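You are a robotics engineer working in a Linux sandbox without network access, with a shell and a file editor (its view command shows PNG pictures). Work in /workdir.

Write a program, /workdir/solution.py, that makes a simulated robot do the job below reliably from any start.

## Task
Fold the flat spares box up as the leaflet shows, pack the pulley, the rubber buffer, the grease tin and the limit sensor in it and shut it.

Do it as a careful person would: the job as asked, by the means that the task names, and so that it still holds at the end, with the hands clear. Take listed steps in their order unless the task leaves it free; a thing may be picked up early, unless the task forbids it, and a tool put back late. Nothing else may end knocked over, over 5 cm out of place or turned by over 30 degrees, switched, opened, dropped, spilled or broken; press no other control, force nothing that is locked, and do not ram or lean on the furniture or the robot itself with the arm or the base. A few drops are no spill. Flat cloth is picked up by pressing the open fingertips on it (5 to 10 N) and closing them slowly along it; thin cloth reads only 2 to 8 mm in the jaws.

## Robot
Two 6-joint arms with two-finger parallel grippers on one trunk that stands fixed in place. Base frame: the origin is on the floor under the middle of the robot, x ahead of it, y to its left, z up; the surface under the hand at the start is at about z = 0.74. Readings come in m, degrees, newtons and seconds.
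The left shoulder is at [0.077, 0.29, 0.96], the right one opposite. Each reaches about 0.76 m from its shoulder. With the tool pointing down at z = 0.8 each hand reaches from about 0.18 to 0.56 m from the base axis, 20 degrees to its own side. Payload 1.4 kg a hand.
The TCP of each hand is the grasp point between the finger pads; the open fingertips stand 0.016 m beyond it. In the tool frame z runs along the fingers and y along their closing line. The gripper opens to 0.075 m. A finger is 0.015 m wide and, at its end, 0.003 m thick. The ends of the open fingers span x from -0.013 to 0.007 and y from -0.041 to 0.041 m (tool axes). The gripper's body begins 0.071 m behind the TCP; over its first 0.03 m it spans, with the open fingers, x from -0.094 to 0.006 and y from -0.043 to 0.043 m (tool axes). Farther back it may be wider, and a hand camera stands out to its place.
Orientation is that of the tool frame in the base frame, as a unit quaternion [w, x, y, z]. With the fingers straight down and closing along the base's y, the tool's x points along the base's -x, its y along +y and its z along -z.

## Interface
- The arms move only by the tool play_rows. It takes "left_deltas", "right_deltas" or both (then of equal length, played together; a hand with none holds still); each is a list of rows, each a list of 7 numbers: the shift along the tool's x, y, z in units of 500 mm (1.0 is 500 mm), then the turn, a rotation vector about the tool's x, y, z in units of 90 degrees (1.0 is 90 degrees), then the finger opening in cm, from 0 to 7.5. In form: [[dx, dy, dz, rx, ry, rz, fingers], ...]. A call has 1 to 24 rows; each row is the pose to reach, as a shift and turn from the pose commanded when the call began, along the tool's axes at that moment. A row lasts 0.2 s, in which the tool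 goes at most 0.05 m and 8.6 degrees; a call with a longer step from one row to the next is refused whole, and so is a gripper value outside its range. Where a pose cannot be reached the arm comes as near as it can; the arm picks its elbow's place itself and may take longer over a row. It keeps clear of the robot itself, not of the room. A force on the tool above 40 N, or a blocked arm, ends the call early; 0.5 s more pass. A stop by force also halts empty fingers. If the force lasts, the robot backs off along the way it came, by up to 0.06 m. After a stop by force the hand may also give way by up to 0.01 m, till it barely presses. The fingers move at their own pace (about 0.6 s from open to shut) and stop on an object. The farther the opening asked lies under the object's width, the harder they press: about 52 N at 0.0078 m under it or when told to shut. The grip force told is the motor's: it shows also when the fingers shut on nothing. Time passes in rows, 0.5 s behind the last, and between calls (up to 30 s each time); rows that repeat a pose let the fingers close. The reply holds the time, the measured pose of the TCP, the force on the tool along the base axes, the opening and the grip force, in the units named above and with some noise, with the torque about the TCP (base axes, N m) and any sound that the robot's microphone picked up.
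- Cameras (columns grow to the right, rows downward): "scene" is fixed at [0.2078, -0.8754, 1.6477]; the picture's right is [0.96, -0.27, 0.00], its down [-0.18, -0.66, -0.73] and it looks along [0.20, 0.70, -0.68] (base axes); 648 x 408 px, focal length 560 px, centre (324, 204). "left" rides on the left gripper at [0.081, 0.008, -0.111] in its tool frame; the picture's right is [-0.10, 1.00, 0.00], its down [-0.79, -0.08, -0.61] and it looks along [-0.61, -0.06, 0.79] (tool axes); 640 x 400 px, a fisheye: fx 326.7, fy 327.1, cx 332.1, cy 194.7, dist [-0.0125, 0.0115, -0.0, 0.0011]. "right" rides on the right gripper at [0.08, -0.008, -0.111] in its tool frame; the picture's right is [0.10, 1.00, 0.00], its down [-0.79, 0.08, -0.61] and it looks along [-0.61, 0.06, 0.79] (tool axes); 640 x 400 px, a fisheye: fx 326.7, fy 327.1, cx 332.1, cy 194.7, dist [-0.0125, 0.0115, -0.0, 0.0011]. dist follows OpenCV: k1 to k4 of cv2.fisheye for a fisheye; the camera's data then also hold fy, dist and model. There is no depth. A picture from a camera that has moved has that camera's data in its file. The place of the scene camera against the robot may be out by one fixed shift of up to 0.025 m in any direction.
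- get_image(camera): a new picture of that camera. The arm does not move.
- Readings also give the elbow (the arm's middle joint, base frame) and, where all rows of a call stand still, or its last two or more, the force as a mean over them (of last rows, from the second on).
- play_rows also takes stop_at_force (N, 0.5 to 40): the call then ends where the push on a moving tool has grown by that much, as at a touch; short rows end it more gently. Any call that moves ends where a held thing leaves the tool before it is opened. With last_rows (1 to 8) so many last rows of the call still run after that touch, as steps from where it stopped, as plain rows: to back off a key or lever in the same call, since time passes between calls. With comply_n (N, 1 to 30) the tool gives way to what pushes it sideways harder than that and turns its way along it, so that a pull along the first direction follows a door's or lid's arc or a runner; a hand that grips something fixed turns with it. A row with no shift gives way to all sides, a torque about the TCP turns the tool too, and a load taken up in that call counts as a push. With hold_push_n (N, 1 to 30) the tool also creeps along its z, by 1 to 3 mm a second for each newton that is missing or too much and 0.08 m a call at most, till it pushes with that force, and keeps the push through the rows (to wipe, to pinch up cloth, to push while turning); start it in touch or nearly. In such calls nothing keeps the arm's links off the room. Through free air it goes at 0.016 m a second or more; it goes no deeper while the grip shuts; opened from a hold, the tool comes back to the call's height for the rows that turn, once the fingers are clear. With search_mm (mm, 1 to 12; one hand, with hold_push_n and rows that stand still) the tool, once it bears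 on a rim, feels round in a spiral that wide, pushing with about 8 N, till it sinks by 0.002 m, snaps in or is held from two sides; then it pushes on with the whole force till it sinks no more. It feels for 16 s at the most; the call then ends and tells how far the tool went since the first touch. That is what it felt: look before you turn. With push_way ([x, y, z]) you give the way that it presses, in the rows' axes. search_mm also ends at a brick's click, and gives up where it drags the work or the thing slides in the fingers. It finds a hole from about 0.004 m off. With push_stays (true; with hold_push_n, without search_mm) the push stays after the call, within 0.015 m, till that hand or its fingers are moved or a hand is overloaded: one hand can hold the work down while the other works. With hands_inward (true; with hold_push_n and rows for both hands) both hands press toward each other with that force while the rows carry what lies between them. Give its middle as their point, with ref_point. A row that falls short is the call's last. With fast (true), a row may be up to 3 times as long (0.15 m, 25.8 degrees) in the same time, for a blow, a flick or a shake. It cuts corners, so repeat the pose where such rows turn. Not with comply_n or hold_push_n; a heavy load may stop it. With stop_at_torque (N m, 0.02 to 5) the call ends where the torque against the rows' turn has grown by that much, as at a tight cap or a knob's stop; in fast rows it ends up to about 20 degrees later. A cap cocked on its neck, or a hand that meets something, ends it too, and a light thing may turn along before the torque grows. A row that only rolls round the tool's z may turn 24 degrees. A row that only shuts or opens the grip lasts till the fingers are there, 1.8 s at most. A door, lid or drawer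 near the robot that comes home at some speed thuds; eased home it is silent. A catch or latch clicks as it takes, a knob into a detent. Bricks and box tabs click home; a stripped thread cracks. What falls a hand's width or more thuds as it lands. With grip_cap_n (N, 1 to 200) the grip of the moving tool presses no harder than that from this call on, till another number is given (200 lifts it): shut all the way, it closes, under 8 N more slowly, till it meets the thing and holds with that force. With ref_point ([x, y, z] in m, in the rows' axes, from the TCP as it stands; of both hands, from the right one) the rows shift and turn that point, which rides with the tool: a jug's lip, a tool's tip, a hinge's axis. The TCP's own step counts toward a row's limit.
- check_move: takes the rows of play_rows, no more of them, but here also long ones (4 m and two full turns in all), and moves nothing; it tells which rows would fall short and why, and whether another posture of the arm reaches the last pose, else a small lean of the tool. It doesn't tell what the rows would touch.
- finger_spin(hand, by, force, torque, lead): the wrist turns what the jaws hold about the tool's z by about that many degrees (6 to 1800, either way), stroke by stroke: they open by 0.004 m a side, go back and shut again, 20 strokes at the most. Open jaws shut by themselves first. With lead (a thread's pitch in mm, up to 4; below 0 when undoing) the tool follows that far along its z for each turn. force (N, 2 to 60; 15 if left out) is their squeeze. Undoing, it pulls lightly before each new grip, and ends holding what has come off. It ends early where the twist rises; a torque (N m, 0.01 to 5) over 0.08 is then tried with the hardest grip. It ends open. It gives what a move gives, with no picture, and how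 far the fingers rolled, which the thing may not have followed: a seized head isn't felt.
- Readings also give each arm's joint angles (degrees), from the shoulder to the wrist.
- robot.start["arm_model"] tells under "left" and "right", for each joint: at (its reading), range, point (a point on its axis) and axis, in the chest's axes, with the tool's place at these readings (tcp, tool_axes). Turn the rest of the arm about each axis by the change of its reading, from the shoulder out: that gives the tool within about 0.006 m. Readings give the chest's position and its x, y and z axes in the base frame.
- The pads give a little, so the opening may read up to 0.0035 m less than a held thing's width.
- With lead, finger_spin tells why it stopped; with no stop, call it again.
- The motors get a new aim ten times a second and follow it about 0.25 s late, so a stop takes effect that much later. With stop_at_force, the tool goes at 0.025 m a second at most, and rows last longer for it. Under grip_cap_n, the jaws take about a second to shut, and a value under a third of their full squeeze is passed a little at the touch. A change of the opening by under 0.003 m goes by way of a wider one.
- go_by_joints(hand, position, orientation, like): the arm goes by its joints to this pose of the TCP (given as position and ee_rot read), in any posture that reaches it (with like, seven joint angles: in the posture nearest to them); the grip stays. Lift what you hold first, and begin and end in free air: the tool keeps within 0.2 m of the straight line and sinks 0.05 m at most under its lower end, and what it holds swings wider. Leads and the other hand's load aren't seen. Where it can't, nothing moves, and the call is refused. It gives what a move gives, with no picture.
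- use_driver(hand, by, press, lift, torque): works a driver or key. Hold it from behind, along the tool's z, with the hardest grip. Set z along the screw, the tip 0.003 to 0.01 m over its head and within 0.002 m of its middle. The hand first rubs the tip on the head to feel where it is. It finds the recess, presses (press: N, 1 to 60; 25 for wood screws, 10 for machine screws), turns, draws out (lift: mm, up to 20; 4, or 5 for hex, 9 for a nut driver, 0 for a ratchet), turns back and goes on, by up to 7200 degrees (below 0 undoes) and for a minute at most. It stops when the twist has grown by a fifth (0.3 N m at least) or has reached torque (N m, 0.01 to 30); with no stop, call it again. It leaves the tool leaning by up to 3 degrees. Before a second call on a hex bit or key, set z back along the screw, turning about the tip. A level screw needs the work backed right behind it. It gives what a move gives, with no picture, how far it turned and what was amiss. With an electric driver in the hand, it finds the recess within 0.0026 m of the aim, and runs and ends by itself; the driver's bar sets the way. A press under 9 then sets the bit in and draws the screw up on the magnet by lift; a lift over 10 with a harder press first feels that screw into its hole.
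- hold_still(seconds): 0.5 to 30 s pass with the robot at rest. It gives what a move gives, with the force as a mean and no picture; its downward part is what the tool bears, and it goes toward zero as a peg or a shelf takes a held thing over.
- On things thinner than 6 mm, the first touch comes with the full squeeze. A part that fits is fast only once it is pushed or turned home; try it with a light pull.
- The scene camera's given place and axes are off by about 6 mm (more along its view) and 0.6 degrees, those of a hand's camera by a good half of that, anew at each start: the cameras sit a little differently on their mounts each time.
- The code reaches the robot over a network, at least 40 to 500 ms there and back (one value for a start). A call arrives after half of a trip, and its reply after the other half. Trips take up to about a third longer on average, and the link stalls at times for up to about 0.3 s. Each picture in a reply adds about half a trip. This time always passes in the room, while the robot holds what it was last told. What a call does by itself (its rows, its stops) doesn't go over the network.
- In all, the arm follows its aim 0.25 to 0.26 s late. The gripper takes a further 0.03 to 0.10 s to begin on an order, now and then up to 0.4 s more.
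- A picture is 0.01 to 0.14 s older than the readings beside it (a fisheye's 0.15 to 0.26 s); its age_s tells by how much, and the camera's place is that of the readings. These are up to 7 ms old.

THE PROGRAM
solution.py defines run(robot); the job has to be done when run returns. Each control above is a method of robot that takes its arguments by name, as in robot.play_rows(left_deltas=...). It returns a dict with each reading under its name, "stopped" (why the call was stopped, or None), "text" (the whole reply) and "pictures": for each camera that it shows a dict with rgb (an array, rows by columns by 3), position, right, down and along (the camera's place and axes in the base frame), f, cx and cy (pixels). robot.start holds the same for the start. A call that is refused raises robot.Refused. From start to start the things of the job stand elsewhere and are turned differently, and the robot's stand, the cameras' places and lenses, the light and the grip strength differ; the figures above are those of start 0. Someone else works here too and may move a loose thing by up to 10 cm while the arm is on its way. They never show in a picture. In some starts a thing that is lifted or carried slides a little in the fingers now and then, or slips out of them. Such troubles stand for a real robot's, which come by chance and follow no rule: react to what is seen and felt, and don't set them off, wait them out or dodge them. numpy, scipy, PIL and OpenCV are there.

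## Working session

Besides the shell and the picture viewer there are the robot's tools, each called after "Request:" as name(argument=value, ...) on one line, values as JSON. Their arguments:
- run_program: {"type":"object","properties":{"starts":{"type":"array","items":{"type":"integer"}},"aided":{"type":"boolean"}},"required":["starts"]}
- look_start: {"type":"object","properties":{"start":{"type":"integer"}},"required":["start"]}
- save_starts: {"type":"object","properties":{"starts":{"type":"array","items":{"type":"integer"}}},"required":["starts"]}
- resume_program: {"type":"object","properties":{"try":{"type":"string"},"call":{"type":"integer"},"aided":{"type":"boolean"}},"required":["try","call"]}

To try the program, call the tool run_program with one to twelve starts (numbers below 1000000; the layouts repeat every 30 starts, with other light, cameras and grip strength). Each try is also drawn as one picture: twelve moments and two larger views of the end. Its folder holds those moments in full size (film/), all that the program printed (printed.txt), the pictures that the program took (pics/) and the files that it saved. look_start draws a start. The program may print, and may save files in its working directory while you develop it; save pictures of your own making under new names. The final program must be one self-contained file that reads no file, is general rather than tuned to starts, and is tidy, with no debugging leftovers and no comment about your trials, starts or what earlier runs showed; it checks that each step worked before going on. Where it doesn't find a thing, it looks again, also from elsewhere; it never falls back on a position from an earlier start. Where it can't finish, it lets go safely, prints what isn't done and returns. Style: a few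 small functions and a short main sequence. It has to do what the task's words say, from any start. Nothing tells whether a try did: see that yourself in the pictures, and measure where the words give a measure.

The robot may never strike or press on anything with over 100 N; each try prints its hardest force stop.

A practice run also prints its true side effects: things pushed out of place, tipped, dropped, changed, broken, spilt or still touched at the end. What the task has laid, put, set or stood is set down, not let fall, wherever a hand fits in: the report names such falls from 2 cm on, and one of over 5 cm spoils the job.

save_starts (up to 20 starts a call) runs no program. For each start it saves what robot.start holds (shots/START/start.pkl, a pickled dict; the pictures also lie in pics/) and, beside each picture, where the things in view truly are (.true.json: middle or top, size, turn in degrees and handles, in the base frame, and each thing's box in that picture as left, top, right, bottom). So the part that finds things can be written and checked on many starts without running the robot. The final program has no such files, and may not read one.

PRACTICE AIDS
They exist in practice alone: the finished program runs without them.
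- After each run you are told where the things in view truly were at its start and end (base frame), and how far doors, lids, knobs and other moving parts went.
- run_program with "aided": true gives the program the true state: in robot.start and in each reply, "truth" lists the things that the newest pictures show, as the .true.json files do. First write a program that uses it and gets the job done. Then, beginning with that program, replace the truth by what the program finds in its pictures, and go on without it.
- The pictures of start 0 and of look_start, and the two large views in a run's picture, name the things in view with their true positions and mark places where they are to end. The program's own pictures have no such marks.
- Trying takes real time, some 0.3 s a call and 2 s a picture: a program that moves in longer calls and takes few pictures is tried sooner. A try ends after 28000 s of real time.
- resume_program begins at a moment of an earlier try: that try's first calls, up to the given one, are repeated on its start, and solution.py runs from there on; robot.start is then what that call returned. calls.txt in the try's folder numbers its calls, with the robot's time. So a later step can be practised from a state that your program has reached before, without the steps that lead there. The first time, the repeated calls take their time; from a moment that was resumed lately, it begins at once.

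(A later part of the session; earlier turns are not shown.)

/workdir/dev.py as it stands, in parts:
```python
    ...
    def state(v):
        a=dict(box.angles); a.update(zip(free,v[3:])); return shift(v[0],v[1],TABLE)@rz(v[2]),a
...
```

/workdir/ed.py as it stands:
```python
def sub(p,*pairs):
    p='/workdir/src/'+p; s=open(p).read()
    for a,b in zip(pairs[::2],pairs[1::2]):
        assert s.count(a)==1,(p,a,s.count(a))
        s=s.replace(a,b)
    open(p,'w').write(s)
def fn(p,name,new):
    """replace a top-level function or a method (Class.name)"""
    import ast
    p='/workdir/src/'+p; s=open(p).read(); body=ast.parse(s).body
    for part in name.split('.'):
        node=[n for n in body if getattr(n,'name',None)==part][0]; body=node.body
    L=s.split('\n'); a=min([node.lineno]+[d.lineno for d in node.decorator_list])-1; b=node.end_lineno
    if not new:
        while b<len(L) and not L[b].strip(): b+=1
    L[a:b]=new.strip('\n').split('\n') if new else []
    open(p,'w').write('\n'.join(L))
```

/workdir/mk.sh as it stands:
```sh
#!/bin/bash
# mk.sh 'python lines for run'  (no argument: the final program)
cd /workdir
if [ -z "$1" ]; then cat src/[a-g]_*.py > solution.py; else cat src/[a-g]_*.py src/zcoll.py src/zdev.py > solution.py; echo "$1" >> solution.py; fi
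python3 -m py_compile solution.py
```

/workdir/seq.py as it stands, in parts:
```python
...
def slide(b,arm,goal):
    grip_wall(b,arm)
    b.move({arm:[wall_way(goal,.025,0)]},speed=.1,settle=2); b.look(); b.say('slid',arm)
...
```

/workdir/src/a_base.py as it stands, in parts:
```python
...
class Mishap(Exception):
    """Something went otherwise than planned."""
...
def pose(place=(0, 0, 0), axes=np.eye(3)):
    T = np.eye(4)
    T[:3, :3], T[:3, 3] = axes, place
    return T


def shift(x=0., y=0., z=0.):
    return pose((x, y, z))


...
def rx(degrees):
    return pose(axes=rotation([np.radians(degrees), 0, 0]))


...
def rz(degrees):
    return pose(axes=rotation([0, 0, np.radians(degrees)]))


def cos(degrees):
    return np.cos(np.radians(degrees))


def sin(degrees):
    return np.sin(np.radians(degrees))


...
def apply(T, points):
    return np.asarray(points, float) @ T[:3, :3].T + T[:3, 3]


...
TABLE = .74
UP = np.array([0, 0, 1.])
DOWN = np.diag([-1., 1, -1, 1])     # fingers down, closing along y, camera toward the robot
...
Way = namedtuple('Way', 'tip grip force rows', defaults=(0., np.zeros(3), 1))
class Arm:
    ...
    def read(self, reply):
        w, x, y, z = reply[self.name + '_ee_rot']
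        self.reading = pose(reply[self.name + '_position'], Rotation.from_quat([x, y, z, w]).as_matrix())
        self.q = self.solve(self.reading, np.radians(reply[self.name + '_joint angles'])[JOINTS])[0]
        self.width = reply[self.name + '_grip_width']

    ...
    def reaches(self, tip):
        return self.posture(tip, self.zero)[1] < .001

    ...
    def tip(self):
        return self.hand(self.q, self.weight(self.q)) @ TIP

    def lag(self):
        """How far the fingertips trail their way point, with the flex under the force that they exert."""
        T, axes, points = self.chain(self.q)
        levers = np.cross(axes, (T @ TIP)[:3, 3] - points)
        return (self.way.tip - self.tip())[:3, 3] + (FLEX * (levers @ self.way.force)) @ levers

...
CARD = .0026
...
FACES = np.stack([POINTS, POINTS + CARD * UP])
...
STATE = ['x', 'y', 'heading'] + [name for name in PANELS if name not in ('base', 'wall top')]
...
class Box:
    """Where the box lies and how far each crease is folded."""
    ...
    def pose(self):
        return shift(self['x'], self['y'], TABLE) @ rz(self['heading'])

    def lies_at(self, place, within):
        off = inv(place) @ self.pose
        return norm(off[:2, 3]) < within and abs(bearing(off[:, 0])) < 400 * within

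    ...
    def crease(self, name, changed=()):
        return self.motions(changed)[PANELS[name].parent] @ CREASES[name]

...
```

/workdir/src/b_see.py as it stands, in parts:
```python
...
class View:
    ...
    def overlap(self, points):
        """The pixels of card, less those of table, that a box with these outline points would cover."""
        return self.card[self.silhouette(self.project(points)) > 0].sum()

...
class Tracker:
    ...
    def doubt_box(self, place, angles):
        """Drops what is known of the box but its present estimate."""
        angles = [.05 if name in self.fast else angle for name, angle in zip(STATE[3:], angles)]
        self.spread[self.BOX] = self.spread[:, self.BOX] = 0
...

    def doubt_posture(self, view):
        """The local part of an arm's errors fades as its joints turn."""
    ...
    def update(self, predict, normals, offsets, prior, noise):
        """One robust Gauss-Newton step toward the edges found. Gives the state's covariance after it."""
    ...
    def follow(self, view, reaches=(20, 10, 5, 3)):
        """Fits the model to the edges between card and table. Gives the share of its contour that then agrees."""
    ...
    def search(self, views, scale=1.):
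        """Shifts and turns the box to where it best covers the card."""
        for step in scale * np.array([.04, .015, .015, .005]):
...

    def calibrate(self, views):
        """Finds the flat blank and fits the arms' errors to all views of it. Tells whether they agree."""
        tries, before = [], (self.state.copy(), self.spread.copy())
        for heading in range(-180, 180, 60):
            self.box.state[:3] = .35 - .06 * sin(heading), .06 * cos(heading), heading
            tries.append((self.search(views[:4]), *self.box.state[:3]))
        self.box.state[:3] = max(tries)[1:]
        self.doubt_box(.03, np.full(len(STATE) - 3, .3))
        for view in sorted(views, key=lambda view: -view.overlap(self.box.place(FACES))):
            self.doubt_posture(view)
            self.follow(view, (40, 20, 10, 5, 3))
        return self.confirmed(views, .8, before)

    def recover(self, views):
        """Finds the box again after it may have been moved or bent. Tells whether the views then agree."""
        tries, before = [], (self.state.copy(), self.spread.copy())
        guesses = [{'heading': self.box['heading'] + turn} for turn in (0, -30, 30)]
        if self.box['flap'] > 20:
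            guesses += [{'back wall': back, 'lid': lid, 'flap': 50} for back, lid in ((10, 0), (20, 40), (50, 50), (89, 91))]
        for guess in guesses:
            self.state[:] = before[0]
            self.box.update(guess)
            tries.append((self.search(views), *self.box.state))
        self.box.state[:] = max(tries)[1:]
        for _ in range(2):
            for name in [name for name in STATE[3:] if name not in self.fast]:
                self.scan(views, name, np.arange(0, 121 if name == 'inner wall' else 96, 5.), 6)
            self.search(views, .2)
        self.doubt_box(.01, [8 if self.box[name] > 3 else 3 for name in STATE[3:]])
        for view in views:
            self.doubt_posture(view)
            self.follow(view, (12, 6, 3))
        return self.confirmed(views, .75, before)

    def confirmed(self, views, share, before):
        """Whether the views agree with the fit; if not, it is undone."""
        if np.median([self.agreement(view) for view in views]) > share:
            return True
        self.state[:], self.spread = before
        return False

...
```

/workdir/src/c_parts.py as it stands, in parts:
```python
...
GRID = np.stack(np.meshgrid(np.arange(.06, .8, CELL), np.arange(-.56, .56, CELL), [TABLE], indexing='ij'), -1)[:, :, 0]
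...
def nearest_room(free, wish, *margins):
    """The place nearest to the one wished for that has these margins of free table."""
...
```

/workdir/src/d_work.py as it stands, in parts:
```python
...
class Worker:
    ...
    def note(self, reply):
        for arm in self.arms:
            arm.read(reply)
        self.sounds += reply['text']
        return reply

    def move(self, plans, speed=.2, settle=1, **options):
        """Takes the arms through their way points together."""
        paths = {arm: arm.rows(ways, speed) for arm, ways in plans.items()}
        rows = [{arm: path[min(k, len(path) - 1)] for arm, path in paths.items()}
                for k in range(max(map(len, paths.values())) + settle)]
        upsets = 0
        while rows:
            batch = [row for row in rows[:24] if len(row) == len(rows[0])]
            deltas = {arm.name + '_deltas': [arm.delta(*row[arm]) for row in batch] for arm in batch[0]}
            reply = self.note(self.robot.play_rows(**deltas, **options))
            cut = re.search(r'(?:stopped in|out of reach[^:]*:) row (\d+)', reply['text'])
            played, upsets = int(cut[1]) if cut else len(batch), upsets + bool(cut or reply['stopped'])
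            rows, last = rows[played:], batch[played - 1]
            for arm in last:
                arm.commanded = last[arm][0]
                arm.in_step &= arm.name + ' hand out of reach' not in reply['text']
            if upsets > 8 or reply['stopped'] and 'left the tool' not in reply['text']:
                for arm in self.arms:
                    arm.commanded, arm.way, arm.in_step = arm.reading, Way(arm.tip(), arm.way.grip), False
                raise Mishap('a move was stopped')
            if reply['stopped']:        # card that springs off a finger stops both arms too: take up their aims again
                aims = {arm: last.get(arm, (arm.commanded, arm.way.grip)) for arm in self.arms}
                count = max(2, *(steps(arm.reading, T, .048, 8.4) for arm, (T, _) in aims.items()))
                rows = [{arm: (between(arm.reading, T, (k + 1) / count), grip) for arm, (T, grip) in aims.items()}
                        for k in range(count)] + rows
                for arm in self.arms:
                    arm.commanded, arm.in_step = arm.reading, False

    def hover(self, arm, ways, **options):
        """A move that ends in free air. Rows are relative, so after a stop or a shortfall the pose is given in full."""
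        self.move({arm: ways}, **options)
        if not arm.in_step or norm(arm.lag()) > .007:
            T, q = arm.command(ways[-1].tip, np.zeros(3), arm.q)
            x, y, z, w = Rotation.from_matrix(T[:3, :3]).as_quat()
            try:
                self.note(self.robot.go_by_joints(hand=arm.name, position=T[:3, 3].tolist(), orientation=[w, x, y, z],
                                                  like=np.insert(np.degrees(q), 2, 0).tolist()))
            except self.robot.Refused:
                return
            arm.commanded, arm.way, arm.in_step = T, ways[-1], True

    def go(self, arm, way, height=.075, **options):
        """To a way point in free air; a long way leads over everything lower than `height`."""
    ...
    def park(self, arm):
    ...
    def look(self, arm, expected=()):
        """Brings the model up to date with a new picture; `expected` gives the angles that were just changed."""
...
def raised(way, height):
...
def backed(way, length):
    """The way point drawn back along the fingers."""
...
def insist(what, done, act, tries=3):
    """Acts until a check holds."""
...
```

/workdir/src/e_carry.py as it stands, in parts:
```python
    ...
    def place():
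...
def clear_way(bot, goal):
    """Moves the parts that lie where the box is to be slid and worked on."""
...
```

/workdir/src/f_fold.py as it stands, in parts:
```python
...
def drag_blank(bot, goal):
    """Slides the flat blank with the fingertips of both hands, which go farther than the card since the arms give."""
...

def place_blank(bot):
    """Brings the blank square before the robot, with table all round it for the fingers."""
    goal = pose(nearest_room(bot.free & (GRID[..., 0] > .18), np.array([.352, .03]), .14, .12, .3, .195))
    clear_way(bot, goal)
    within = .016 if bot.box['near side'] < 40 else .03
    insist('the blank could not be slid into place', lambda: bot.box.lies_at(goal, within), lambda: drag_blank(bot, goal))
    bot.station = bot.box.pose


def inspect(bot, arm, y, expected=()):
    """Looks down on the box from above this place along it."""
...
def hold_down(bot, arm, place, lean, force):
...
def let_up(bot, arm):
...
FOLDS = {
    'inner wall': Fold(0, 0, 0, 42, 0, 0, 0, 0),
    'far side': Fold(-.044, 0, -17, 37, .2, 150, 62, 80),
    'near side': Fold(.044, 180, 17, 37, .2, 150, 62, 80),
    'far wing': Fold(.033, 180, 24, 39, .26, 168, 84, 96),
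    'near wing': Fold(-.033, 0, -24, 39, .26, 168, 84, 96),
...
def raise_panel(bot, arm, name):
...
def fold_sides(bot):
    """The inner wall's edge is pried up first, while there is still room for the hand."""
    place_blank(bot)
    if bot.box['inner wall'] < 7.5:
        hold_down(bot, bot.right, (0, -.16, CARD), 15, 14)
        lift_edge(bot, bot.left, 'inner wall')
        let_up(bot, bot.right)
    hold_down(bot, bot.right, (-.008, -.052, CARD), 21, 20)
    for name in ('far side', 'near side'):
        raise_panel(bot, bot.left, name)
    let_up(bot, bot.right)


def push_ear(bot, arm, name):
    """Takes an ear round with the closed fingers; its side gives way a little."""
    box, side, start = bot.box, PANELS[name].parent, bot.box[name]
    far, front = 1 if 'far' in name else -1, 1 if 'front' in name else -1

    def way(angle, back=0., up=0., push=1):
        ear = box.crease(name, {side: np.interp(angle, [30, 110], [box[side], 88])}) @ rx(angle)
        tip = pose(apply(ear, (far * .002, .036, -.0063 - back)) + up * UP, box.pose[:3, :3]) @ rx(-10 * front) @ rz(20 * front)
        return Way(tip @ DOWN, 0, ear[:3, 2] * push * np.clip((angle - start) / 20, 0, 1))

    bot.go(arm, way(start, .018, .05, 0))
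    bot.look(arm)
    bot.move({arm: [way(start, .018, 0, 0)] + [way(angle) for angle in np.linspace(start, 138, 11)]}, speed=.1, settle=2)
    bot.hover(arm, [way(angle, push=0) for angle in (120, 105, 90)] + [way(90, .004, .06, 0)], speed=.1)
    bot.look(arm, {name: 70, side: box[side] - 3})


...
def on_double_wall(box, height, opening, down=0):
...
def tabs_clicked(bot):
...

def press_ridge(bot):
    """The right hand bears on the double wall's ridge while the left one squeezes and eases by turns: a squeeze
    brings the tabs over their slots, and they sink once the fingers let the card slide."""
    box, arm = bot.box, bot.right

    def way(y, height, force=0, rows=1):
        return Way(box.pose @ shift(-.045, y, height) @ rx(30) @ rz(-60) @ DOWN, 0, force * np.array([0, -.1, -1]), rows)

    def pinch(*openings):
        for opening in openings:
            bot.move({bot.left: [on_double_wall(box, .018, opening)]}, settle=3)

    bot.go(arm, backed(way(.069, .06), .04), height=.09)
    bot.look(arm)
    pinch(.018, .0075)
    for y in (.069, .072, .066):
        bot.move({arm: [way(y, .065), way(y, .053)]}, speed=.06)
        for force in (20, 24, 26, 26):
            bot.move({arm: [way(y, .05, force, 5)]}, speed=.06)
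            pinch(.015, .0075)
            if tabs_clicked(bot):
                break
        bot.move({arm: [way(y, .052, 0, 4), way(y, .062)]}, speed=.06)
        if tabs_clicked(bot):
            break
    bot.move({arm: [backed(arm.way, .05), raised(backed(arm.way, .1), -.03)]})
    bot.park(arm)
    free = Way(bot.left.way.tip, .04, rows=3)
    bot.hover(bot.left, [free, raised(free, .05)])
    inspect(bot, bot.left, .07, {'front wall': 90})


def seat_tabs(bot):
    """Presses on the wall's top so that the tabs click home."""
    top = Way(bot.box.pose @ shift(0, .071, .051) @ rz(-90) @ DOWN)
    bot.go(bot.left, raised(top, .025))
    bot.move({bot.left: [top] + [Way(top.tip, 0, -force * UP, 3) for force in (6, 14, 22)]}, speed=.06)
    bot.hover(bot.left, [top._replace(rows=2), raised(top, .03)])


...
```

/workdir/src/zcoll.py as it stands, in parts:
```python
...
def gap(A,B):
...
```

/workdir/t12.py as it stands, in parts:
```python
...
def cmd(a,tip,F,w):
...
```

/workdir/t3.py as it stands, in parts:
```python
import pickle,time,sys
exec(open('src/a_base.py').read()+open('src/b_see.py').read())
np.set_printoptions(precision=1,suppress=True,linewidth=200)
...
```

```bash
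cd /workdir && cat > /tmp/e5.py <<'E'
from ed import *
fn('b_see.py','Tracker.calibrate','''    def calibrate(self, views):
        """Finds the flat blank and fits the arms' errors to all views of it. Tells whether they agree."""
        tries, before = [], (self.state.copy(), self.spread.copy())
        for heading in range(-180, 180, 60):
            self.box.state[:3] = .35 - .06 * sin(heading), .06 * cos(heading), heading
            tries.append((self.search(views[:4]), *self.box.state[:3]))
        for _, *place in sorted(tries, reverse=True):       # end for end, the blank covers much the same
            self.box.state[:3] = place
            self.doubt_box(.03, np.full(len(STATE) - 3, .3))
            for view in sorted(views, key=lambda view: -view.overlap(self.box.place(FACES))):
                self.doubt_posture(view)
                self.follow(view, (40, 20, 10, 5, 3))
            if self.confirmed(views, .85, before):
                return True
        return False
''')
sub('b_see.py',"        self.state[:], self.spread = before\n        return False","        self.state[:], self.spread = before[0], before[1].copy()\n        return False")
sub('d_work.py',"""                for arm in self.arms:
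                    arm.commanded, arm.way, arm.in_step = arm.reading, Way(arm.tip(), arm.way.grip), False
                raise Mishap('a move was stopped')
""","""                raise self.stopped()
""","""    def move(self, plans""",'''    def stopped(self):
        """After a stop both arms are told to stay where they are."""
        for arm in self.arms:
            arm.commanded, arm.way, arm.in_step = arm.reading, Way(arm.tip(), arm.way.grip), False
        return Mishap('a move was stopped')

    def move(self, plans''',"""        if not arm.in_step or norm(arm.lag()) > .007:
""","""        if not arm.in_step or norm(arm.lag()) > .007 and arm.reaches(ways[-1].tip):
""","""                self.note(self.robot.go_by_joints(hand=arm.name, position=T[:3, 3].tolist(), orientation=[w, x, y, z],
                                                  like=np.insert(np.degrees(q), 2, 0).tolist()))
            except self.robot.Refused:
                return
""","""                reply = self.robot.go_by_joints(hand=arm.name, position=T[:3, 3].tolist(), orientation=[w, x, y, z],
                                                like=np.insert(np.degrees(q), 2, 0).tolist())
            except self.robot.Refused:
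                return
            if self.note(reply)['stopped']:
                raise self.stopped()
""")
fn('f_fold.py','place_blank','''def place_blank(bot, farthest=.372):
    """Brings the blank square before the robot, with table all round it for the fingers unless that puts it too far."""
    x, y, z = nearest_room(bot.free & (GRID[..., 0] > .18), np.array([.352, .03]), .14, .12, .3, .195)
    goal = shift(min(x, farthest), y, z)
    clear_way(bot, goal)
    within = .016 if bot.box['near side'] < 40 else .025
    insist('the blank could not be slid into place', lambda: bot.box.lies_at(goal, within), lambda: drag_blank(bot, goal))
    bot.station = bot.box.pose
''')
sub('f_fold.py',"""    hold_down(bot, bot.right, (-.008, -.052, CARD), 21, 20)
    for name in ('far side', 'near side'):
        raise_panel(bot, bot.left, name)
    let_up(bot, bot.right)
""","""    for name, farthest in (('far side', .372), ('near side', .45)):
        if bot.box[name] < FOLDS[name].least:
            place_blank(bot, farthest)
            hold_down(bot, bot.right, (-.008, -.052, CARD), 21, 20)
            raise_panel(bot, bot.left, name)
            let_up(bot, bot.right)
""","""        tip = pose(apply(ear, (far * .002, .036, -.0063 - back)) + up * UP, box.pose[:3, :3]) @ rx(-10 * front) @ rz(20 * front)
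        return Way(tip @ DOWN, 0,""","""        tip = pose(apply(ear, (far * .002, .036, -.0063 - back)) + up * UP, box.pose[:3, :3]) @ rx(-10 * front) @ rz(turn * front)
        return Way(tip @ DOWN, 0,""","""    far, front = 1 if 'far' in name else -1, 1 if 'front' in name else -1
""","""    (far, turn), front = (1, 20) if 'far' in name else (-1, 45), 1 if 'front' in name else -1
""","""    bot.hover(arm, [way(angle, push=0) for angle in (120, 105, 90)] + [way(90, .004, .06, 0)], speed=.1)
    bot.look(arm, {name: 70, side: box[side] - 3})
""","""    back, rest = ((120, 105, 90), 70) if norm(arm.lag()) < .02 else ((20, 5), 25)       # or the finger jammed on the ear
    bot.hover(arm, [way(angle, push=0) for angle in back] + [way(back[-1], .004, .06, 0)], speed=.1)
    bot.look(arm, {name: rest, side: box[side] - 3})
""")
fn('f_fold.py','press_ridge','''def press_ridge(bot):
    """The right hand bears on the double wall's ridge while the left one squeezes and eases by turns: a squeeze
    brings the tabs over their slots, and they sink once the fingers let the card slide."""
    box, arm = bot.box, bot.right

    def way(y, height, force=0, rows=1):
        return Way(box.pose @ shift(-.045, y, height) @ rx(30) @ rz(-60) @ DOWN, 0, -force * UP, rows)

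    def pinch(*openings):
        for opening in openings:
            bot.move({bot.left: [on_double_wall(box, .018, opening)]}, settle=3)

    def bear(y):
        """Tells whether the fingers stayed on the ridge."""
        bot.move({arm: [way(y, .066), way(y, .055)]}, speed=.06)
        for force in (20, 24, 26):
            bot.move({arm: [way(y, .052, force, 5)]}, speed=.06)
            pinch(.015, .0075)
            slipped = arm.lag()[2] > .02
            if slipped or tabs_clicked(bot):
                break
        bot.move({arm: [raised(Way(arm.tip()), .06)._replace(rows=4)] if slipped else [way(y, .054, 0, 4), way(y, .064)]})
        return not slipped

    y = .074
    bot.go(arm, backed(way(y, .06), .04), height=.09)
    bot.look(arm)
    pinch(.018, .0075)
    for _ in range(4):
        if not tabs_clicked(bot):
            y += -.002 if bear(y) else .003
    bot.move({arm: [backed(way(y, .07), .05), raised(backed(way(y, .07), .1), -.03)]})
    bot.park(arm)
    free = Way(bot.left.way.tip, .04, rows=3)
    bot.hover(bot.left, [free, raised(free, .05)])
    inspect(bot, bot.left, .07, {'front wall': 90})
''')
sub('f_fold.py',"""    for _ in range(2):
        if not tabs_clicked(bot):
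            seat_tabs(bot)
""","""    seat_tabs(bot)
    if not tabs_clicked(bot):
        seat_tabs(bot)
""")
E
PYTHONPATH=. python3 /tmp/e5.py; ./mk.sh && python3 t16.py runs/091_start25 | head -1; cat > t20.py <<'E'
exec(open('/workdir/t12.py').read().split('for bx,by')[0])
for bx in (.345,.375):
  B=shift(bx,.03,TABLE); box=Box(np.zeros(len(STATE))); box.state[:3]=bx,.03,0; box.update({'far side':80,'near side':80})
  for name,arm,other,hold in (('near back ear',R,L,B@shift(0,.055,CARD)@rx(-18)@DOWN),('near front ear',L,R,B@shift(0,-.03,CARD)@rx(15)@DOWN)):
    front=1 if 'front' in name else -1; a,ac,*_=cmd(other,hold,(0,0,-16),0)
    for turn in (20,35,45):
        o=[]
        for ang,back,up in ((0,.018,.05),(0,.018,0),(60,0,0),(138,0,0),(90,.004,.06)):
            ear=box.crease(name)@rx(ang); tip=pose(apply(ear,(-.002,.036,-.0063-back))+up*UP)@rx(-10*front)@rz(turn*front)@DOWN
            b,bc,m,q,c=cmd(arm,tip,(0,0,0),0); o.append(f"g{min(gap(a,b)[0],gap(ac,bc)[0])*1000:.0f} J6 {np.degrees(q[5]):.0f} m{m*1000:.0f} c{c[0]:.2f},{c[2]:.2f}")
        print(bx,name,turn,*o,sep=' | ')
E
python3 t20.py
```

```text
runs/091_start25 True [0.992 0.977 0.945 0.967 0.778 0.971 0.2   0.943] [ 0.001 -0.008]
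0.345 | near back ear | 20 | g152 J6 58 m0 c0.17,0.95 | g142 J6 58 m0 c0.17,0.90 | g114 J6 54 m0 c0.22,0.91 | g71 J6 60 m0 c0.22,0.91 | g120 J6 55 m0 c0.22,0.97
0.345 | near back ear | 35 | g157 J6 72 m0 c0.18,0.95 | g146 J6 72 m0 c0.18,0.90 | g118 J6 68 m0 c0.23,0.91 | g74 J6 75 m0 c0.23,0.91 | g122 J6 69 m0 c0.24,0.97
0.345 | near back ear | 45 | g159 J6 82 m0 c0.19,0.95 | g147 J6 82 m0 c0.19,0.90 | g122 J6 78 m0 c0.24,0.91 | g78 J6 84 m0 c0.24,0.91 | g123 J6 79 m0 c0.24,0.97
0.345 | near front ear | 20 | g127 J6 47 m0 c0.16,0.95 | g114 J6 47 m0 c0.17,0.90 | g86 J6 45 m0 c0.22,0.91 | g45 J6 52 m0 c0.22,0.91 | g91 J6 46 m0 c0.22,0.97
0.345 | near front ear | 35 | g133 J6 61 m0 c0.18,0.95 | g121 J6 61 m0 c0.18,0.90 | g90 J6 59 m0 c0.23,0.91 | g48 J6 66 m0 c0.23,0.91 | g93 J6 60 m0 c0.23,0.98
0.345 | near front ear | 45 | g135 J6 70 m0 c0.18,0.96 | g120 J6 70 m0 c0.19,0.91 | g93 J6 68 m0 c0.24,0.92 | g50 J6 76 m0 c0.24,0.92 | g95 J6 70 m0 c0.24,0.98
0.375 | near back ear | 20 | g152 J6 55 m0 c0.20,0.95 | g142 J6 55 m0 c0.20,0.90 | g114 J6 52 m0 c0.25,0.91 | g71 J6 57 m0 c0.25,0.91 | g120 J6 53 m0 c0.25,0.97
0.375 | near back ear | 35 | g157 J6 69 m0 c0.21,0.95 | g146 J6 69 m0 c0.21,0.90 | g118 J6 66 m0 c0.26,0.91 | g74 J6 72 m0 c0.26,0.91 | g122 J6 67 m0 c0.27,0.97
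0.375 | near back ear | 45 | g159 J6 78 m0 c0.22,0.95 | g147 J6 78 m0 c0.22,0.90 | g122 J6 75 m0 c0.27,0.91 | g78 J6 81 m0 c0.27,0.91 | g123 J6 76 m0 c0.27,0.97
0.375 | near front ear | 20 | g127 J6 44 m0 c0.19,0.95 | g114 J6 44 m0 c0.20,0.90 | g86 J6 43 m0 c0.25,0.91 | g45 J6 50 m0 c0.25,0.91 | g91 J6 44 m0 c0.25,0.97
0.375 | near front ear | 35 | g133 J6 58 m0 c0.21,0.95 | g121 J6 58 m0 c0.21,0.90 | g90 J6 56 m0 c0.26,0.91 | g48 J6 64 m0 c0.26,0.91 | g93 J6 58 m0 c0.26,0.98
0.375 | near front ear | 45 | g135 J6 67 m0 c0.21,0.96 | g120 J6 67 m0 c0.22,0.91 | g93 J6 66 m0 c0.27,0.92 | g50 J6 73 m0 c0.27,0.92 | g95 J6 67 m0 c0.27,0.98
```

```bash
cd /workdir && cat > /tmp/e6.py <<'E'
from ed import *
sub('f_fold.py','''"""Tells whether the fingers stayed on the ridge."""''','''"""Gives the place to try next, which tells most when the fingers slipped off."""''',
"""            slipped = arm.lag()[2] > .02
            if slipped or tabs_clicked(bot):
                break
        bot.move({arm: [raised(Way(arm.tip()), .06)._replace(rows=4)] if slipped else [way(y, .054, 0, 4), way(y, .064)]})
        return not slipped
""","""            _, aside, sunk = arm.lag() @ box.pose[:3, :3]
            if sunk > .02:
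                bot.move({arm: [Way(shift(z=.06) @ arm.tip(), rows=4)]})
                return y + .003 * np.sign(aside)
            if tabs_clicked(bot):
                break
        bot.move({arm: [way(y, .054, 0, 4), way(y, .064)]})
        return y - .002
""","y += -.002 if bear(y) else .003","y = bear(y)",'''"""Gives the place to try next, which tells most when the fingers slipped off."""''','''"""Gives the place across the ridge to try next."""''')
E
PYTHONPATH=. python3 /tmp/e6.py; ./mk.sh 'def run(robot): D.tries=5; dev(robot)'
```

```text
(no output)
```

Request:
run_program(starts=[21,8,37,49,36,32,30,39,42,43,44,46], aided=true)

```text
start 21: the program ran to its end; ended at 613 s after 356 calls; force stops 0; side effects: none; picture: runs/100_start21/film.png
truly, at the start (base frame, m): flat spares box middle [0.361, 0.042, 0.741], turned -178.0 degrees; pulley middle [0.494, 0.211, 0.749], turned -113.0 degrees; flat spares box inside top [0.361, 0.04, 0.743], turned -178.0 degrees; rubber buffer middle [0.556, 0.2, 0.749], turned -163.0 degrees; grease tin middle [0.523, 0.128, 0.749], turned -125.0 degrees; limit sensor middle [0.587, -0.021, 0.748], turned 30.0 degrees; flat spares box right back ear middle [0.27, -0.061, 0.741], turned to 0.0 degrees (shut 90.0, open 0.0); flat spares box back wall middle [0.364, -0.058, 0.741], turned to -0.0 degrees (shut 90.0, open 0.0); flat spares box right side middle [0.266, 0.039, 0.741], turned to -0.0 degrees (shut 90.0, open 0.0); flat spares box right lid wing middle [0.283, -0.159, 0.741], turned to 0.0 degrees (shut 90.0, open 0.0); flat spares box lid middle [0.367, -0.153, 0.741], turned to 0.0 degrees (shut 90.0, open 0.0); flat spares box inner wall middle [0.356, 0.195, 0.741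], turned to 0.0 degrees (shut 90.0, open 0.0); flat spares box wall top middle [0.357, 0.169, 0.741], turned to -0.0 degrees (shut 90.0, open 0.0); flat spares box front wall middle [0.358, 0.142, 0.741], turned to -0.0 degrees (shut 90.0, open 0.0); flat spares box right front ear middle [0.263, 0.141, 0.741], turned to -0.0 degrees (shut 90.0, open 0.0); flat spares box left back ear middle [0.459, -0.055, 0.741], turned to 0.0 degrees (shut 90.0, open 0.0)
truly, at the end (base frame, m): flat spares box middle [0.347, 0.009, 0.741], turned -179.0 degrees; flat spares box inside top [0.347, 0.007, 0.743], turned -179.0 degrees; flat spares box wall top middle [0.346, 0.082, 0.789], turned to 89.8 degrees (shut 90.0, open 0.0); flat spares box front wall middle [0.345, 0.086, 0.765], turned to 89.4 degrees (shut 90.0, open 0.0); white guide roller middle [0.425, 0.34, 0.746], turned -90.0 degrees; flat spares box inner wall middle [0.346, 0.078, 0.765], turned to 89.4 degrees (shut 90.0, open 0.0); orange bridge bar middle [0.35, 0.38, 0.744], turned 0.0 degrees; flat spares box back wall middle [0.348, -0.069, 0.765], turned to 87.8 degrees (shut 90.0, open 0.0); flat spares box right back ear middle [0.302, -0.065, 0.765], turned to 89.9 degrees (shut 90.0, open 0.0); white guide roller middle [0.5, 0.34, 0.746], turned -90.0 degrees; brass spacer middle [0.425, 0.415, 0.746], turned -90.0 degrees; flat spares box lid middle [0.347, 0.002, 0.787], turned to 93.6 degrees (shut 90.0, open 0.0); flat spares box right side middle [0.275, 0.008, 0.765], turned to 89.4 degrees (shut 90.0, open 0.0); flat spares box right lid wing middle [0.28, 0.004, 0.769], turned to 91.3 degrees (shut 90.0, open 0.0); flat spares box left side middle [0.418, 0.01, 0.765], turned to 89.4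 degrees (shut 90.0, open 0.0); brass spacer middle [0.5, 0.415, 0.746], turned -90.0 degrees
truly, parts that move: flat spares box right back ear turns from 90 (shut) to 0 (open) degrees: 0 at the start, -17.5 to 172 on the way, 89.9 at the end; flat spares box back wall turns from 90 (shut) to 0 (open) degrees: -0 at the start, -1.7 to 90.5 on the way, 87.8 at the end; flat spares box right side turns from 90 (shut) to 0 (open) degrees: -0 at the start, -0 to 142.9 on the way, 89.4 at the end; flat spares box right lid wing turns from 90 (shut) to 0 (open) degrees: 0 at the start, 0 to 172 on the way, 91.3 at the end; flat spares box lid turns from 90 (shut) to 0 (open) degrees: 0 at the start, -0.5 to 93.6 on the way, 93.6 at the end; flat spares box inner wall turns from 90 (shut) to 0 (open) degrees: 0 at the start, -0.2 to 106.7 on the way, 89.4 at the end; flat spares box wall top turns from 90 (shut) to 0 (open) degrees: -0 at the start, -0.5 to 98.3 on the way, 89.8 at the end; flat spares box front wall turns from 90 (shut) to 0 (open) degrees: -0 at the start, -0.4 to 94.7 on the way, 89.4 at the end

start 8: the program ran to its end; ended at 616 s after 362 calls; force stops 0; side effects: none; picture: runs/100_start8/film.png
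truly, at the start (base frame, m): flat spares box middle [0.369, 0.119, 0.741], turned 140.0 degrees; pulley middle [0.569, 0.212, 0.749], turned -46.0 degrees; flat spares box inside top [0.368, 0.118, 0.743], turned 140.0 degrees; rubber buffer middle [0.572, -0.008, 0.749], turned 84.0 degrees; grease tin middle [0.505, -0.124, 0.749], turned 83.0 degrees; limit sensor middle [0.529, 0.055, 0.748], turned 156.0 degrees; flat spares box right side middle [0.295, 0.18, 0.741], turned to -0.0 degrees (shut 90.0, open 0.0); flat spares box right back ear middle [0.232, 0.103, 0.741], turned to 0.0 degrees (shut 90.0, open 0.0); flat spares box back wall middle [0.305, 0.042, 0.741], turned to -0.0 degrees (shut 90.0, open 0.0); flat spares box right front ear middle [0.361, 0.259, 0.741], turned to -0.0 degrees (shut 90.0, open 0.0); flat spares box left lid wing middle [0.307, -0.088, 0.741], turned to 0.0 degrees (shut 90.0, open 0.0); flat spares box lid middle [0.244, -0.031, 0.741], turned to -0.0 degrees (shut 90.0, open 0.0); flat spares box front wall middle [0.433, 0.196, 0.741], turned to -0.0 degrees (shut 90.0, open 0.0); flat spares box lid flap middle [0.186, -0.101, 0.741], turned to 0.0 degrees (shut 90.0, open 0.0); flat spares box wall top middle [0.45, 0.217, 0.741], turned to -0.0 degrees (shut 90.0, open 0.0); flat spares box left side middle [0.442, 0.058, 0.741], turned to -0.0 degrees (shut 90.0, open 0.0)
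truly, at the end (base frame, m): flat spares box middle [0.344, 0.006, 0.741], turned 179.0 degrees; flat spares box inside top [0.344, 0.005, 0.743], turned 179.0 degrees; flat spares box wall top middle [0.345, 0.08, 0.789], turned to 80.3 degrees (shut 90.0, open 0.0); flat spares box front wall middle [0.345, 0.083, 0.765], turned to 89.5 degrees (shut 90.0, open 0.0); flat spares box inner wall middle [0.345, 0.076, 0.766], turned to 98.7 degrees (shut 90.0, open 0.0); flat spares box lid flap middle [0.345, 0.071, 0.768], turned to 86.3 degrees (shut 90.0, open 0.0); flat spares box back wall middle [0.343, -0.071, 0.765], turned to 87.4 degrees (shut 90.0, open 0.0); flat spares box right back ear middle [0.298, -0.067, 0.765], turned to 89.5 degrees (shut 90.0, open 0.0); white guide roller middle [0.425, 0.39, 0.746], turned -90.0 degrees; orange bridge bar middle [0.35, 0.43, 0.744], turned 0.0 degrees; flat spares box lid middle [0.344, -0.001, 0.788], turned to 93.3 degrees (shut 90.0, open 0.0); flat spares box right lid wing middle [0.278, 0.003, 0.77], turned to 91.2 degrees (shut 90.0, open 0.0); flat spares box right side middle [0.273, 0.007, 0.765], turned to 89.4 degrees (shut 90.0, open 0.0); white guide roller middle [0.5, 0.39, 0.746], turned -90.0 degrees; flat spares box left side middle [0.416, 0.005, 0.765], turned to 89.4 degrees (shut 90.0, open 0.0); brass spacer middle [0.425, 0.465, 0.746], turned -90.0 degrees
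truly, parts that move: flat spares box right side turns from 90 (shut) to 0 (open) degrees: -0 at the start, -0 to 143.1 on the way, 89.4 at the end; flat spares box right back ear turns from 90 (shut) to 0 (open) degrees: 0 at the start, -17.7 to 172 on the way, 89.5 at the end; flat spares box back wall turns from 90 (shut) to 0 (open) degrees: -0 at the start, -2.3 to 90.5 on the way, 87.4 at the end; flat spares box right front ear turns from 90 (shut) to 0 (open) degrees: -0 at the start, -17.8 to 132.4 on the way, 89.6 at the end; flat spares box left lid wing turns from 90 (shut) to 0 (open) degrees: 0 at the start, 0 to 172 on the way, 91.5 at the end; flat spares box lid turns from 90 (shut) to 0 (open) degrees: -0 at the start, -0.5 to 93.3 on the way, 93.3 at the end; flat spares box front wall turns from 90 (shut) to 0 (open) degrees: -0 at the start, -0.3 to 90.7 on the way, 89.5 at the end; flat spares box lid flap turns from 90 (shut) to 0 (open) degrees: 0 at the start, 0 to 121.9 on the way, 86.3 at the end

start 37: the program ran to its end; ended at 603 s after 343 calls; force stops 0; side effects: none; picture: runs/100_start37/film.png
truly, at the start (base frame, m): flat spares box middle [0.352, 0.1, 0.741], turned 174.0 degrees; pulley middle [0.607, 0.163, 0.749], turned -166.0 degrees; flat spares box inside top [0.352, 0.098, 0.743], turned 174.0 degrees; rubber buffer middle [0.526, 0.173, 0.749], turned -25.0 degrees; grease tin middle [0.549, -0.06, 0.749], turned 99.0 degrees; limit sensor middle [0.546, -0.153, 0.748], turned -179.0 degrees; flat spares box wall top middle [0.365, 0.227, 0.741], turned to -0.0 degrees (shut 90.0, open 0.0); flat spares box front wall middle [0.362, 0.2, 0.741], turned to -0.0 degrees (shut 90.0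, open 0.0); flat spares box lid middle [0.332, -0.094, 0.741], turned to 0.0 degrees (shut 90.0, open 0.0); flat spares box inner wall middle [0.367, 0.253, 0.741], turned to 0.0 degrees (shut 90.0, open 0.0); flat spares box right lid wing middle [0.247, -0.089, 0.741], turned to 0.0 degrees (shut 90.0, open 0.0); flat spares box lid flap middle [0.323, -0.184, 0.741], turned to 0.0 degrees (shut 90.0, open 0.0); flat spares box left front ear middle [0.457, 0.192, 0.741], turned to -0.0 degrees (shut 90.0, open 0.0); flat spares box left lid wing middle [0.416, -0.106, 0.741], turned to 0.0 degrees (shut 90.0, open 0.0); flat spares box right front ear middle [0.268, 0.212, 0.741], turned to -0.0 degrees (shut 90.0, open 0.0); flat spares box back wall middle [0.342, 0.0, 0.741], turned to -0.0 degrees (shut 90.0, open 0.0)
truly, at the end (base frame, m): flat spares box middle [0.33, 0.005, 0.741], turned -179.0 degrees; flat spares box inside top [0.33, 0.003, 0.743], turned -179.0 degrees; flat spares box wall top middle [0.329, 0.079, 0.789], turned to 85.6 degrees (shut 90.0, open 0.0); flat spares box front wall middle [0.329, 0.082, 0.765], turned to 89.4 degrees (shut 90.0, open 0.0); flat spares box right front ear middle [0.287, 0.078, 0.765], turned to 89.6 degrees (shut 90.0, open 0.0); flat spares box inner wall middle [0.329, 0.075, 0.766], turned to 93.5 degrees (shut 90.0, open 0.0); flat spares box back wall middle [0.332, -0.072, 0.765], turned to 87.7 degrees (shut 90.0, open 0.0); flat spares box right back ear middle [0.286, -0.069, 0.765], turned to 89.9 degrees (shut 90.0, open 0.0); white guide roller middle [0.375, 0.39, 0.746], turned -90.0 degrees; orange bridge bar middle [0.3, 0.43, 0.744], turned 0.0 degrees; white guide roller middle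 [0.45, 0.39, 0.746], turned -90.0 degrees; flat spares box lid middle [0.33, -0.002, 0.787], turned to 93.8 degrees (shut 90.0, open 0.0); flat spares box right lid wing middle [0.264, 0.0, 0.769], turned to 91.1 degrees (shut 90.0, open 0.0); brass spacer middle [0.375, 0.465, 0.746], turned -90.0 degrees; flat spares box right side middle [0.259, 0.004, 0.765], turned to 89.4 degrees (shut 90.0, open 0.0); flat spares box left side middle [0.402, 0.006, 0.765], turned to 89.4 degrees (shut 90.0, open 0.0)
truly, parts that move: flat spares box wall top turns from 90 (shut) to 0 (open) degrees: -0 at the start, -0.4 to 90.4 on the way, 85.6 at the end; flat spares box front wall turns from 90 (shut) to 0 (open) degrees: -0 at the start, -0.3 to 91.6 on the way, 89.4 at the end; flat spares box lid turns from 90 (shut) to 0 (open) degrees: 0 at the start, -0.5 to 93.8 on the way, 93.8 at the end; flat spares box inner wall turns from 90 (shut) to 0 (open) degrees: 0 at the start, -0.2 to 113.6 on the way, 93.5 at the end; flat spares box right lid wing turns from 90 (shut) to 0 (open) degrees: 0 at the start, 0 to 172 on the way, 91.1 at the end; flat spares box lid flap turns from 90 (shut) to 0 (open) degrees: 0 at the start, 0 to 112.3 on the way, 85.9 at the end; flat spares box left front ear turns from 90 (shut) to 0 (open) degrees: -0 at the start, -18.4 to 141.8 on the way, 89.6 at the end; flat spares box left lid wing turns from 90 (shut) to 0 (open) degrees: 0 at the start, 0 to 172 on the way, 91.2 at the end

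start 49: the program ran to its end; ended at 706 s after 353 calls; force stops 0; side effects: none; picture: runs/100_start49/film.png
truly, at the start (base frame, m): flat spares box middle [0.412, 0.008, 0.741], turned 147.0 degrees; pulley middle [0.624, -0.038, 0.749], turned -108.0 degrees; flat spares box inside top [0.412, 0.006, 0.743], turned 147.0 degrees; rubber buffer middle [0.634, 0.118, 0.749], turned 70.0 degrees; grease tin middle [0.672, -0.112, 0.749], turned 23.0 degrees; limit sensor middle [0.538, -0.208, 0.748], turned 42.0 degrees; flat spares box left lid wing middle [0.377, -0.205, 0.741], turned to 0.0 degrees (shut 90.0, open 0.0); flat spares box lid middle [0.307, -0.157, 0.741], turned to -0.0 degrees (shut 90.0, open 0.0); flat spares box lid flap middle [0.258, -0.233, 0.741], turned to 0.0 degrees (shut 90.0, open 0.0); flat spares box left back ear middle [0.438, -0.128, 0.741], turned to 0.0 degrees (shut 90.0, open 0.0); flat spares box back wall middle [0.358, -0.077, 0.741], turned to -0.0 degrees (shut 90.0, open 0.0); flat spares box right lid wing middle [0.234, -0.113, 0.741], turned to 0.0 degrees (shut 90.0, open 0.0); flat spares box right front ear middle [0.388, 0.145, 0.741], turned to -0.0 degrees (shut 90.0, open 0.0); flat spares box right side middle [0.332, 0.059, 0.741], turned to -0.0 degrees (shut 90.0, open 0.0); flat spares box right back ear middle [0.279, -0.025, 0.741], turned to 0.0 degrees (shut 90.0, open 0.0); flat spares box front wall middle [0.467, 0.092, 0.741], turned to -0.0 degrees (shut 90.0, open 0.0)
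truly, at the end (base frame, m): flat spares box middle [0.36, -0.002, 0.741], turned 179.0 degrees; flat spares box inside top [0.36, -0.003, 0.743], turned 179.0 degrees; flat spares box wall top middle [0.362, 0.072, 0.789], turned to 89.1 degrees (shut 90.0, open 0.0); orange bridge bar middle [0.4, 0.33, 0.744], turned 0.0 degrees; flat spares box front wall middle [0.362, 0.075, 0.765], turned to 89.4 degrees (shut 90.0, open 0.0); flat spares box right front ear middle [0.32, 0.073, 0.765], turned to 89.6 degrees (shut 90.0, open 0.0); flat spares box inner wall middle [0.362, 0.068, 0.765], turned to 90.0 degrees (shut 90.0, open 0.0); white guide roller middle [0.475, 0.29, 0.746], turned -90.0 degrees; flat spares box lid flap middle [0.362, 0.064, 0.767], turned to 86.2 degrees (shut 90.0, open 0.0); flat spares box back wall middle [0.358, -0.079, 0.765], turned to 87.5 degrees (shut 90.0, open 0.0); flat spares box right back ear middle [0.313, -0.074, 0.765], turned to 89.6 degrees (shut 90.0, open 0.0); brass spacer middle [0.475, 0.365, 0.746], turned -90.0 degrees; flat spares box lid middle [0.36, -0.009, 0.787], turned to 93.5 degrees (shut 90.0, open 0.0); white guide roller middle [0.55, 0.29, 0.746], turned -90.0 degrees; flat spares box right side middle [0.289, 0.0, 0.765], turned to 89.4 degrees (shut 90.0, open 0.0); flat spares box right lid wing middle [0.294, -0.004, 0.769], turned to 91.9 degrees (shut 90.0, open 0.0)
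truly, parts that move: flat spares box left lid wing turns from 90 (shut) to 0 (open) degrees: 0 at the start, -0.3 to 172 on the way, 92.5 at the end; flat spares box lid turns from 90 (shut) to 0 (open) degrees: -0 at the start, -0.4 to 93.5 on the way, 93.5 at the end; flat spares box lid flap turns from 90 (shut) to 0 (open) degrees: 0 at the start, 0 to 124.8 on the way, 86.2 at the end; flat spares box left back ear turns from 90 (shut) to 0 (open) degrees: 0 at the start, -12.7 to 172 on the way, 89.5 at the end; flat spares box back wall turns from 90 (shut) to 0 (open) degrees: -0 at the start, -1.8 to 90.6 on the way, 87.5 at the end; flat spares box right lid wing turns from 90 (shut) to 0 (open) degrees: 0 at the start, 0 to 172 on the way, 91.9 at the end; flat spares box right front ear turns from 90 (shut) to 0 (open) degrees: -0 at the start, -16.5 to 135.5 on the way, 89.6 at the end; flat spares box right side turns from 90 (shut) to 0 (open) degrees: -0 at the start, -0 to 142.6 on the way, 89.4 at the end

start 36: the program ran to its end; ended at 608 s after 332 calls; force stops 0; side effects: none; picture: runs/100_start36/film.png
truly, at the start (base frame, m): flat spares box middle [0.37, 0.004, 0.741], turned 153.0 degrees; pulley middle [0.521, -0.093, 0.749], turned 123.0 degrees; flat spares box inside top [0.37, 0.003, 0.743], turned 153.0 degrees; rubber buffer middle [0.598, 0.277, 0.749], turned 1.0 degrees; grease tin middle [0.638, -0.035, 0.749], turned 61.0 degrees; limit sensor middle [0.584, 0.101, 0.748], turned 61.0 degrees; flat spares box back wall middle [0.325, -0.085, 0.741], turned to -0.0 degrees (shut 90.0, open 0.0); flat spares box lid middle [0.282, -0.17, 0.741], turned to -0.0 degrees (shut 90.0, open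 0.0); flat spares box left back ear middle [0.41, -0.128, 0.741], turned to 0.0 degrees (shut 90.0, open 0.0); flat spares box right back ear middle [0.241, -0.042, 0.741], turned to 0.0 degrees (shut 90.0, open 0.0); flat spares box right front ear middle [0.331, 0.138, 0.741], turned to -0.0 degrees (shut 90.0, open 0.0); flat spares box left lid wing middle [0.357, -0.211, 0.741], turned to 0.0 degrees (shut 90.0, open 0.0); flat spares box right lid wing middle [0.205, -0.135, 0.741], turned to 0.0 degrees (shut 90.0, open 0.0); flat spares box left side middle [0.455, -0.039, 0.741], turned to -0.0 degrees (shut 90.0, open 0.0); flat spares box right side middle [0.285, 0.047, 0.741], turned to -0.0 degrees (shut 90.0, open 0.0); flat spares box front wall middle [0.415, 0.094, 0.741], turned to -0.0 degrees (shut 90.0, open 0.0)
truly, at the end (base frame, m): flat spares box middle [0.343, 0.015, 0.741], turned -178.0 degrees; flat spares box inside top [0.343, 0.013, 0.743], turned -178.0 degrees; flat spares box wall top middle [0.341, 0.088, 0.789], turned to 83.0 degrees (shut 90.0, open 0.0); flat spares box front wall middle [0.341, 0.092, 0.765], turned to 89.4 degrees (shut 90.0, open 0.0); flat spares box inner wall middle [0.341, 0.084, 0.766], turned to 96.1 degrees (shut 90.0, open 0.0); orange bridge bar middle [0.35, 0.38, 0.744], turned 0.0 degrees; white guide roller middle [0.425, 0.34, 0.746], turned -90.0 degrees; flat spares box lid flap middle [0.341, 0.08, 0.767], turned to 86.2 degrees (shut 90.0, open 0.0); flat spares box back wall middle [0.345, -0.063, 0.765], turned to 87.4 degrees (shut 90.0, open 0.0); flat spares box right back ear middle [0.3, -0.06, 0.765], turned to 89.6 degrees (shut 90.0, open 0.0); brass spacer middle [0.425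, 0.415, 0.746], turned -90.0 degrees; white guide roller middle [0.5, 0.34, 0.746], turned -90.0 degrees; flat spares box lid middle [0.343, 0.008, 0.787], turned to 93.4 degrees (shut 90.0, open 0.0); flat spares box right lid wing middle [0.277, 0.008, 0.769], turned to 91.8 degrees (shut 90.0, open 0.0); flat spares box right side middle [0.271, 0.013, 0.765], turned to 89.4 degrees (shut 90.0, open 0.0); flat spares box left side middle [0.415, 0.017, 0.765], turned to 89.4 degrees (shut 90.0, open 0.0)
truly, parts that move: flat spares box back wall turns from 90 (shut) to 0 (open) degrees: -0 at the start, -2 to 90.6 on the way, 87.4 at the end; flat spares box lid turns from 90 (shut) to 0 (open) degrees: -0 at the start, -0.4 to 93.4 on the way, 93.4 at the end; flat spares box left back ear turns from 90 (shut) to 0 (open) degrees: 0 at the start, -16.3 to 172 on the way, 89.9 at the end; flat spares box right back ear turns from 90 (shut) to 0 (open) degrees: 0 at the start, -20.9 to 172 on the way, 89.6 at the end; flat spares box right front ear turns from 90 (shut) to 0 (open) degrees: -0 at the start, -20.9 to 134.6 on the way, 89.6 at the end; flat spares box left lid wing turns from 90 (shut) to 0 (open) degrees: 0 at the start, 0 to 172 on the way, 91.9 at the end; flat spares box right lid wing turns from 90 (shut) to 0 (open) degrees: 0 at the start, 0 to 172 on the way, 91.8 at the end; flat spares box left side turns from 90 (shut) to 0 (open) degrees: -0 at the start, -0 to 142.3 on the way, 89.4 at the end

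start 32: the program ran to its end; ended at 617 s after 348 calls; force stops 0; side effects: none; picture: runs/100_start32/film.png
truly, at the start (base frame, m): flat spares box middle [0.249, 0.02, 0.741], turned -174.0 degrees; pulley middle [0.419, 0.218, 0.749], turned 154.0 degrees; flat spares box inside top [0.249, 0.018, 0.743], turned -174.0 degrees; rubber buffer middle [0.432, -0.187, 0.749], turned 114.0 degrees; grease tin middle [0.451, -0.109, 0.749], turned 132.0 degrees; limit sensor middle [0.517, 0.076, 0.748], turned 32.0 degrees; flat spares box left front ear middle [0.332, 0.132, 0.741], turned to -0.0 degrees (shut 90.0, open 0.0); flat spares box wall top middle [0.235, 0.146, 0.741], turned to -0.0 degrees (shut 90.0, open 0.0); flat spares box inner wall middle [0.232, 0.173, 0.741], turned to 0.0 degrees (shut 90.0, open 0.0); flat spares box front wall middle [0.238, 0.12, 0.741], turned to -0.0 degrees (shut 90.0, open 0.0); flat spares box lid middle [0.271, -0.174, 0.741], turned to 0.0 degrees (shut 90.0, open 0.0); flat spares box left lid wing middle [0.355, -0.168, 0.741], turned to 0.0 degrees (shut 90.0, open 0.0); flat spares box back wall middle [0.26, -0.08, 0.741], turned to -0.0 degrees (shut 90.0, open 0.0); white guide roller middle [0.325, 0.29, 0.746], turned -90.0 degrees; flat spares box left side middle [0.344, 0.03, 0.741], turned to -0.0 degrees (shut 90.0, open 0.0); flat spares box left back ear middle [0.354, -0.069, 0.741], turned to 0.0 degrees (shut 90.0, open 0.0)
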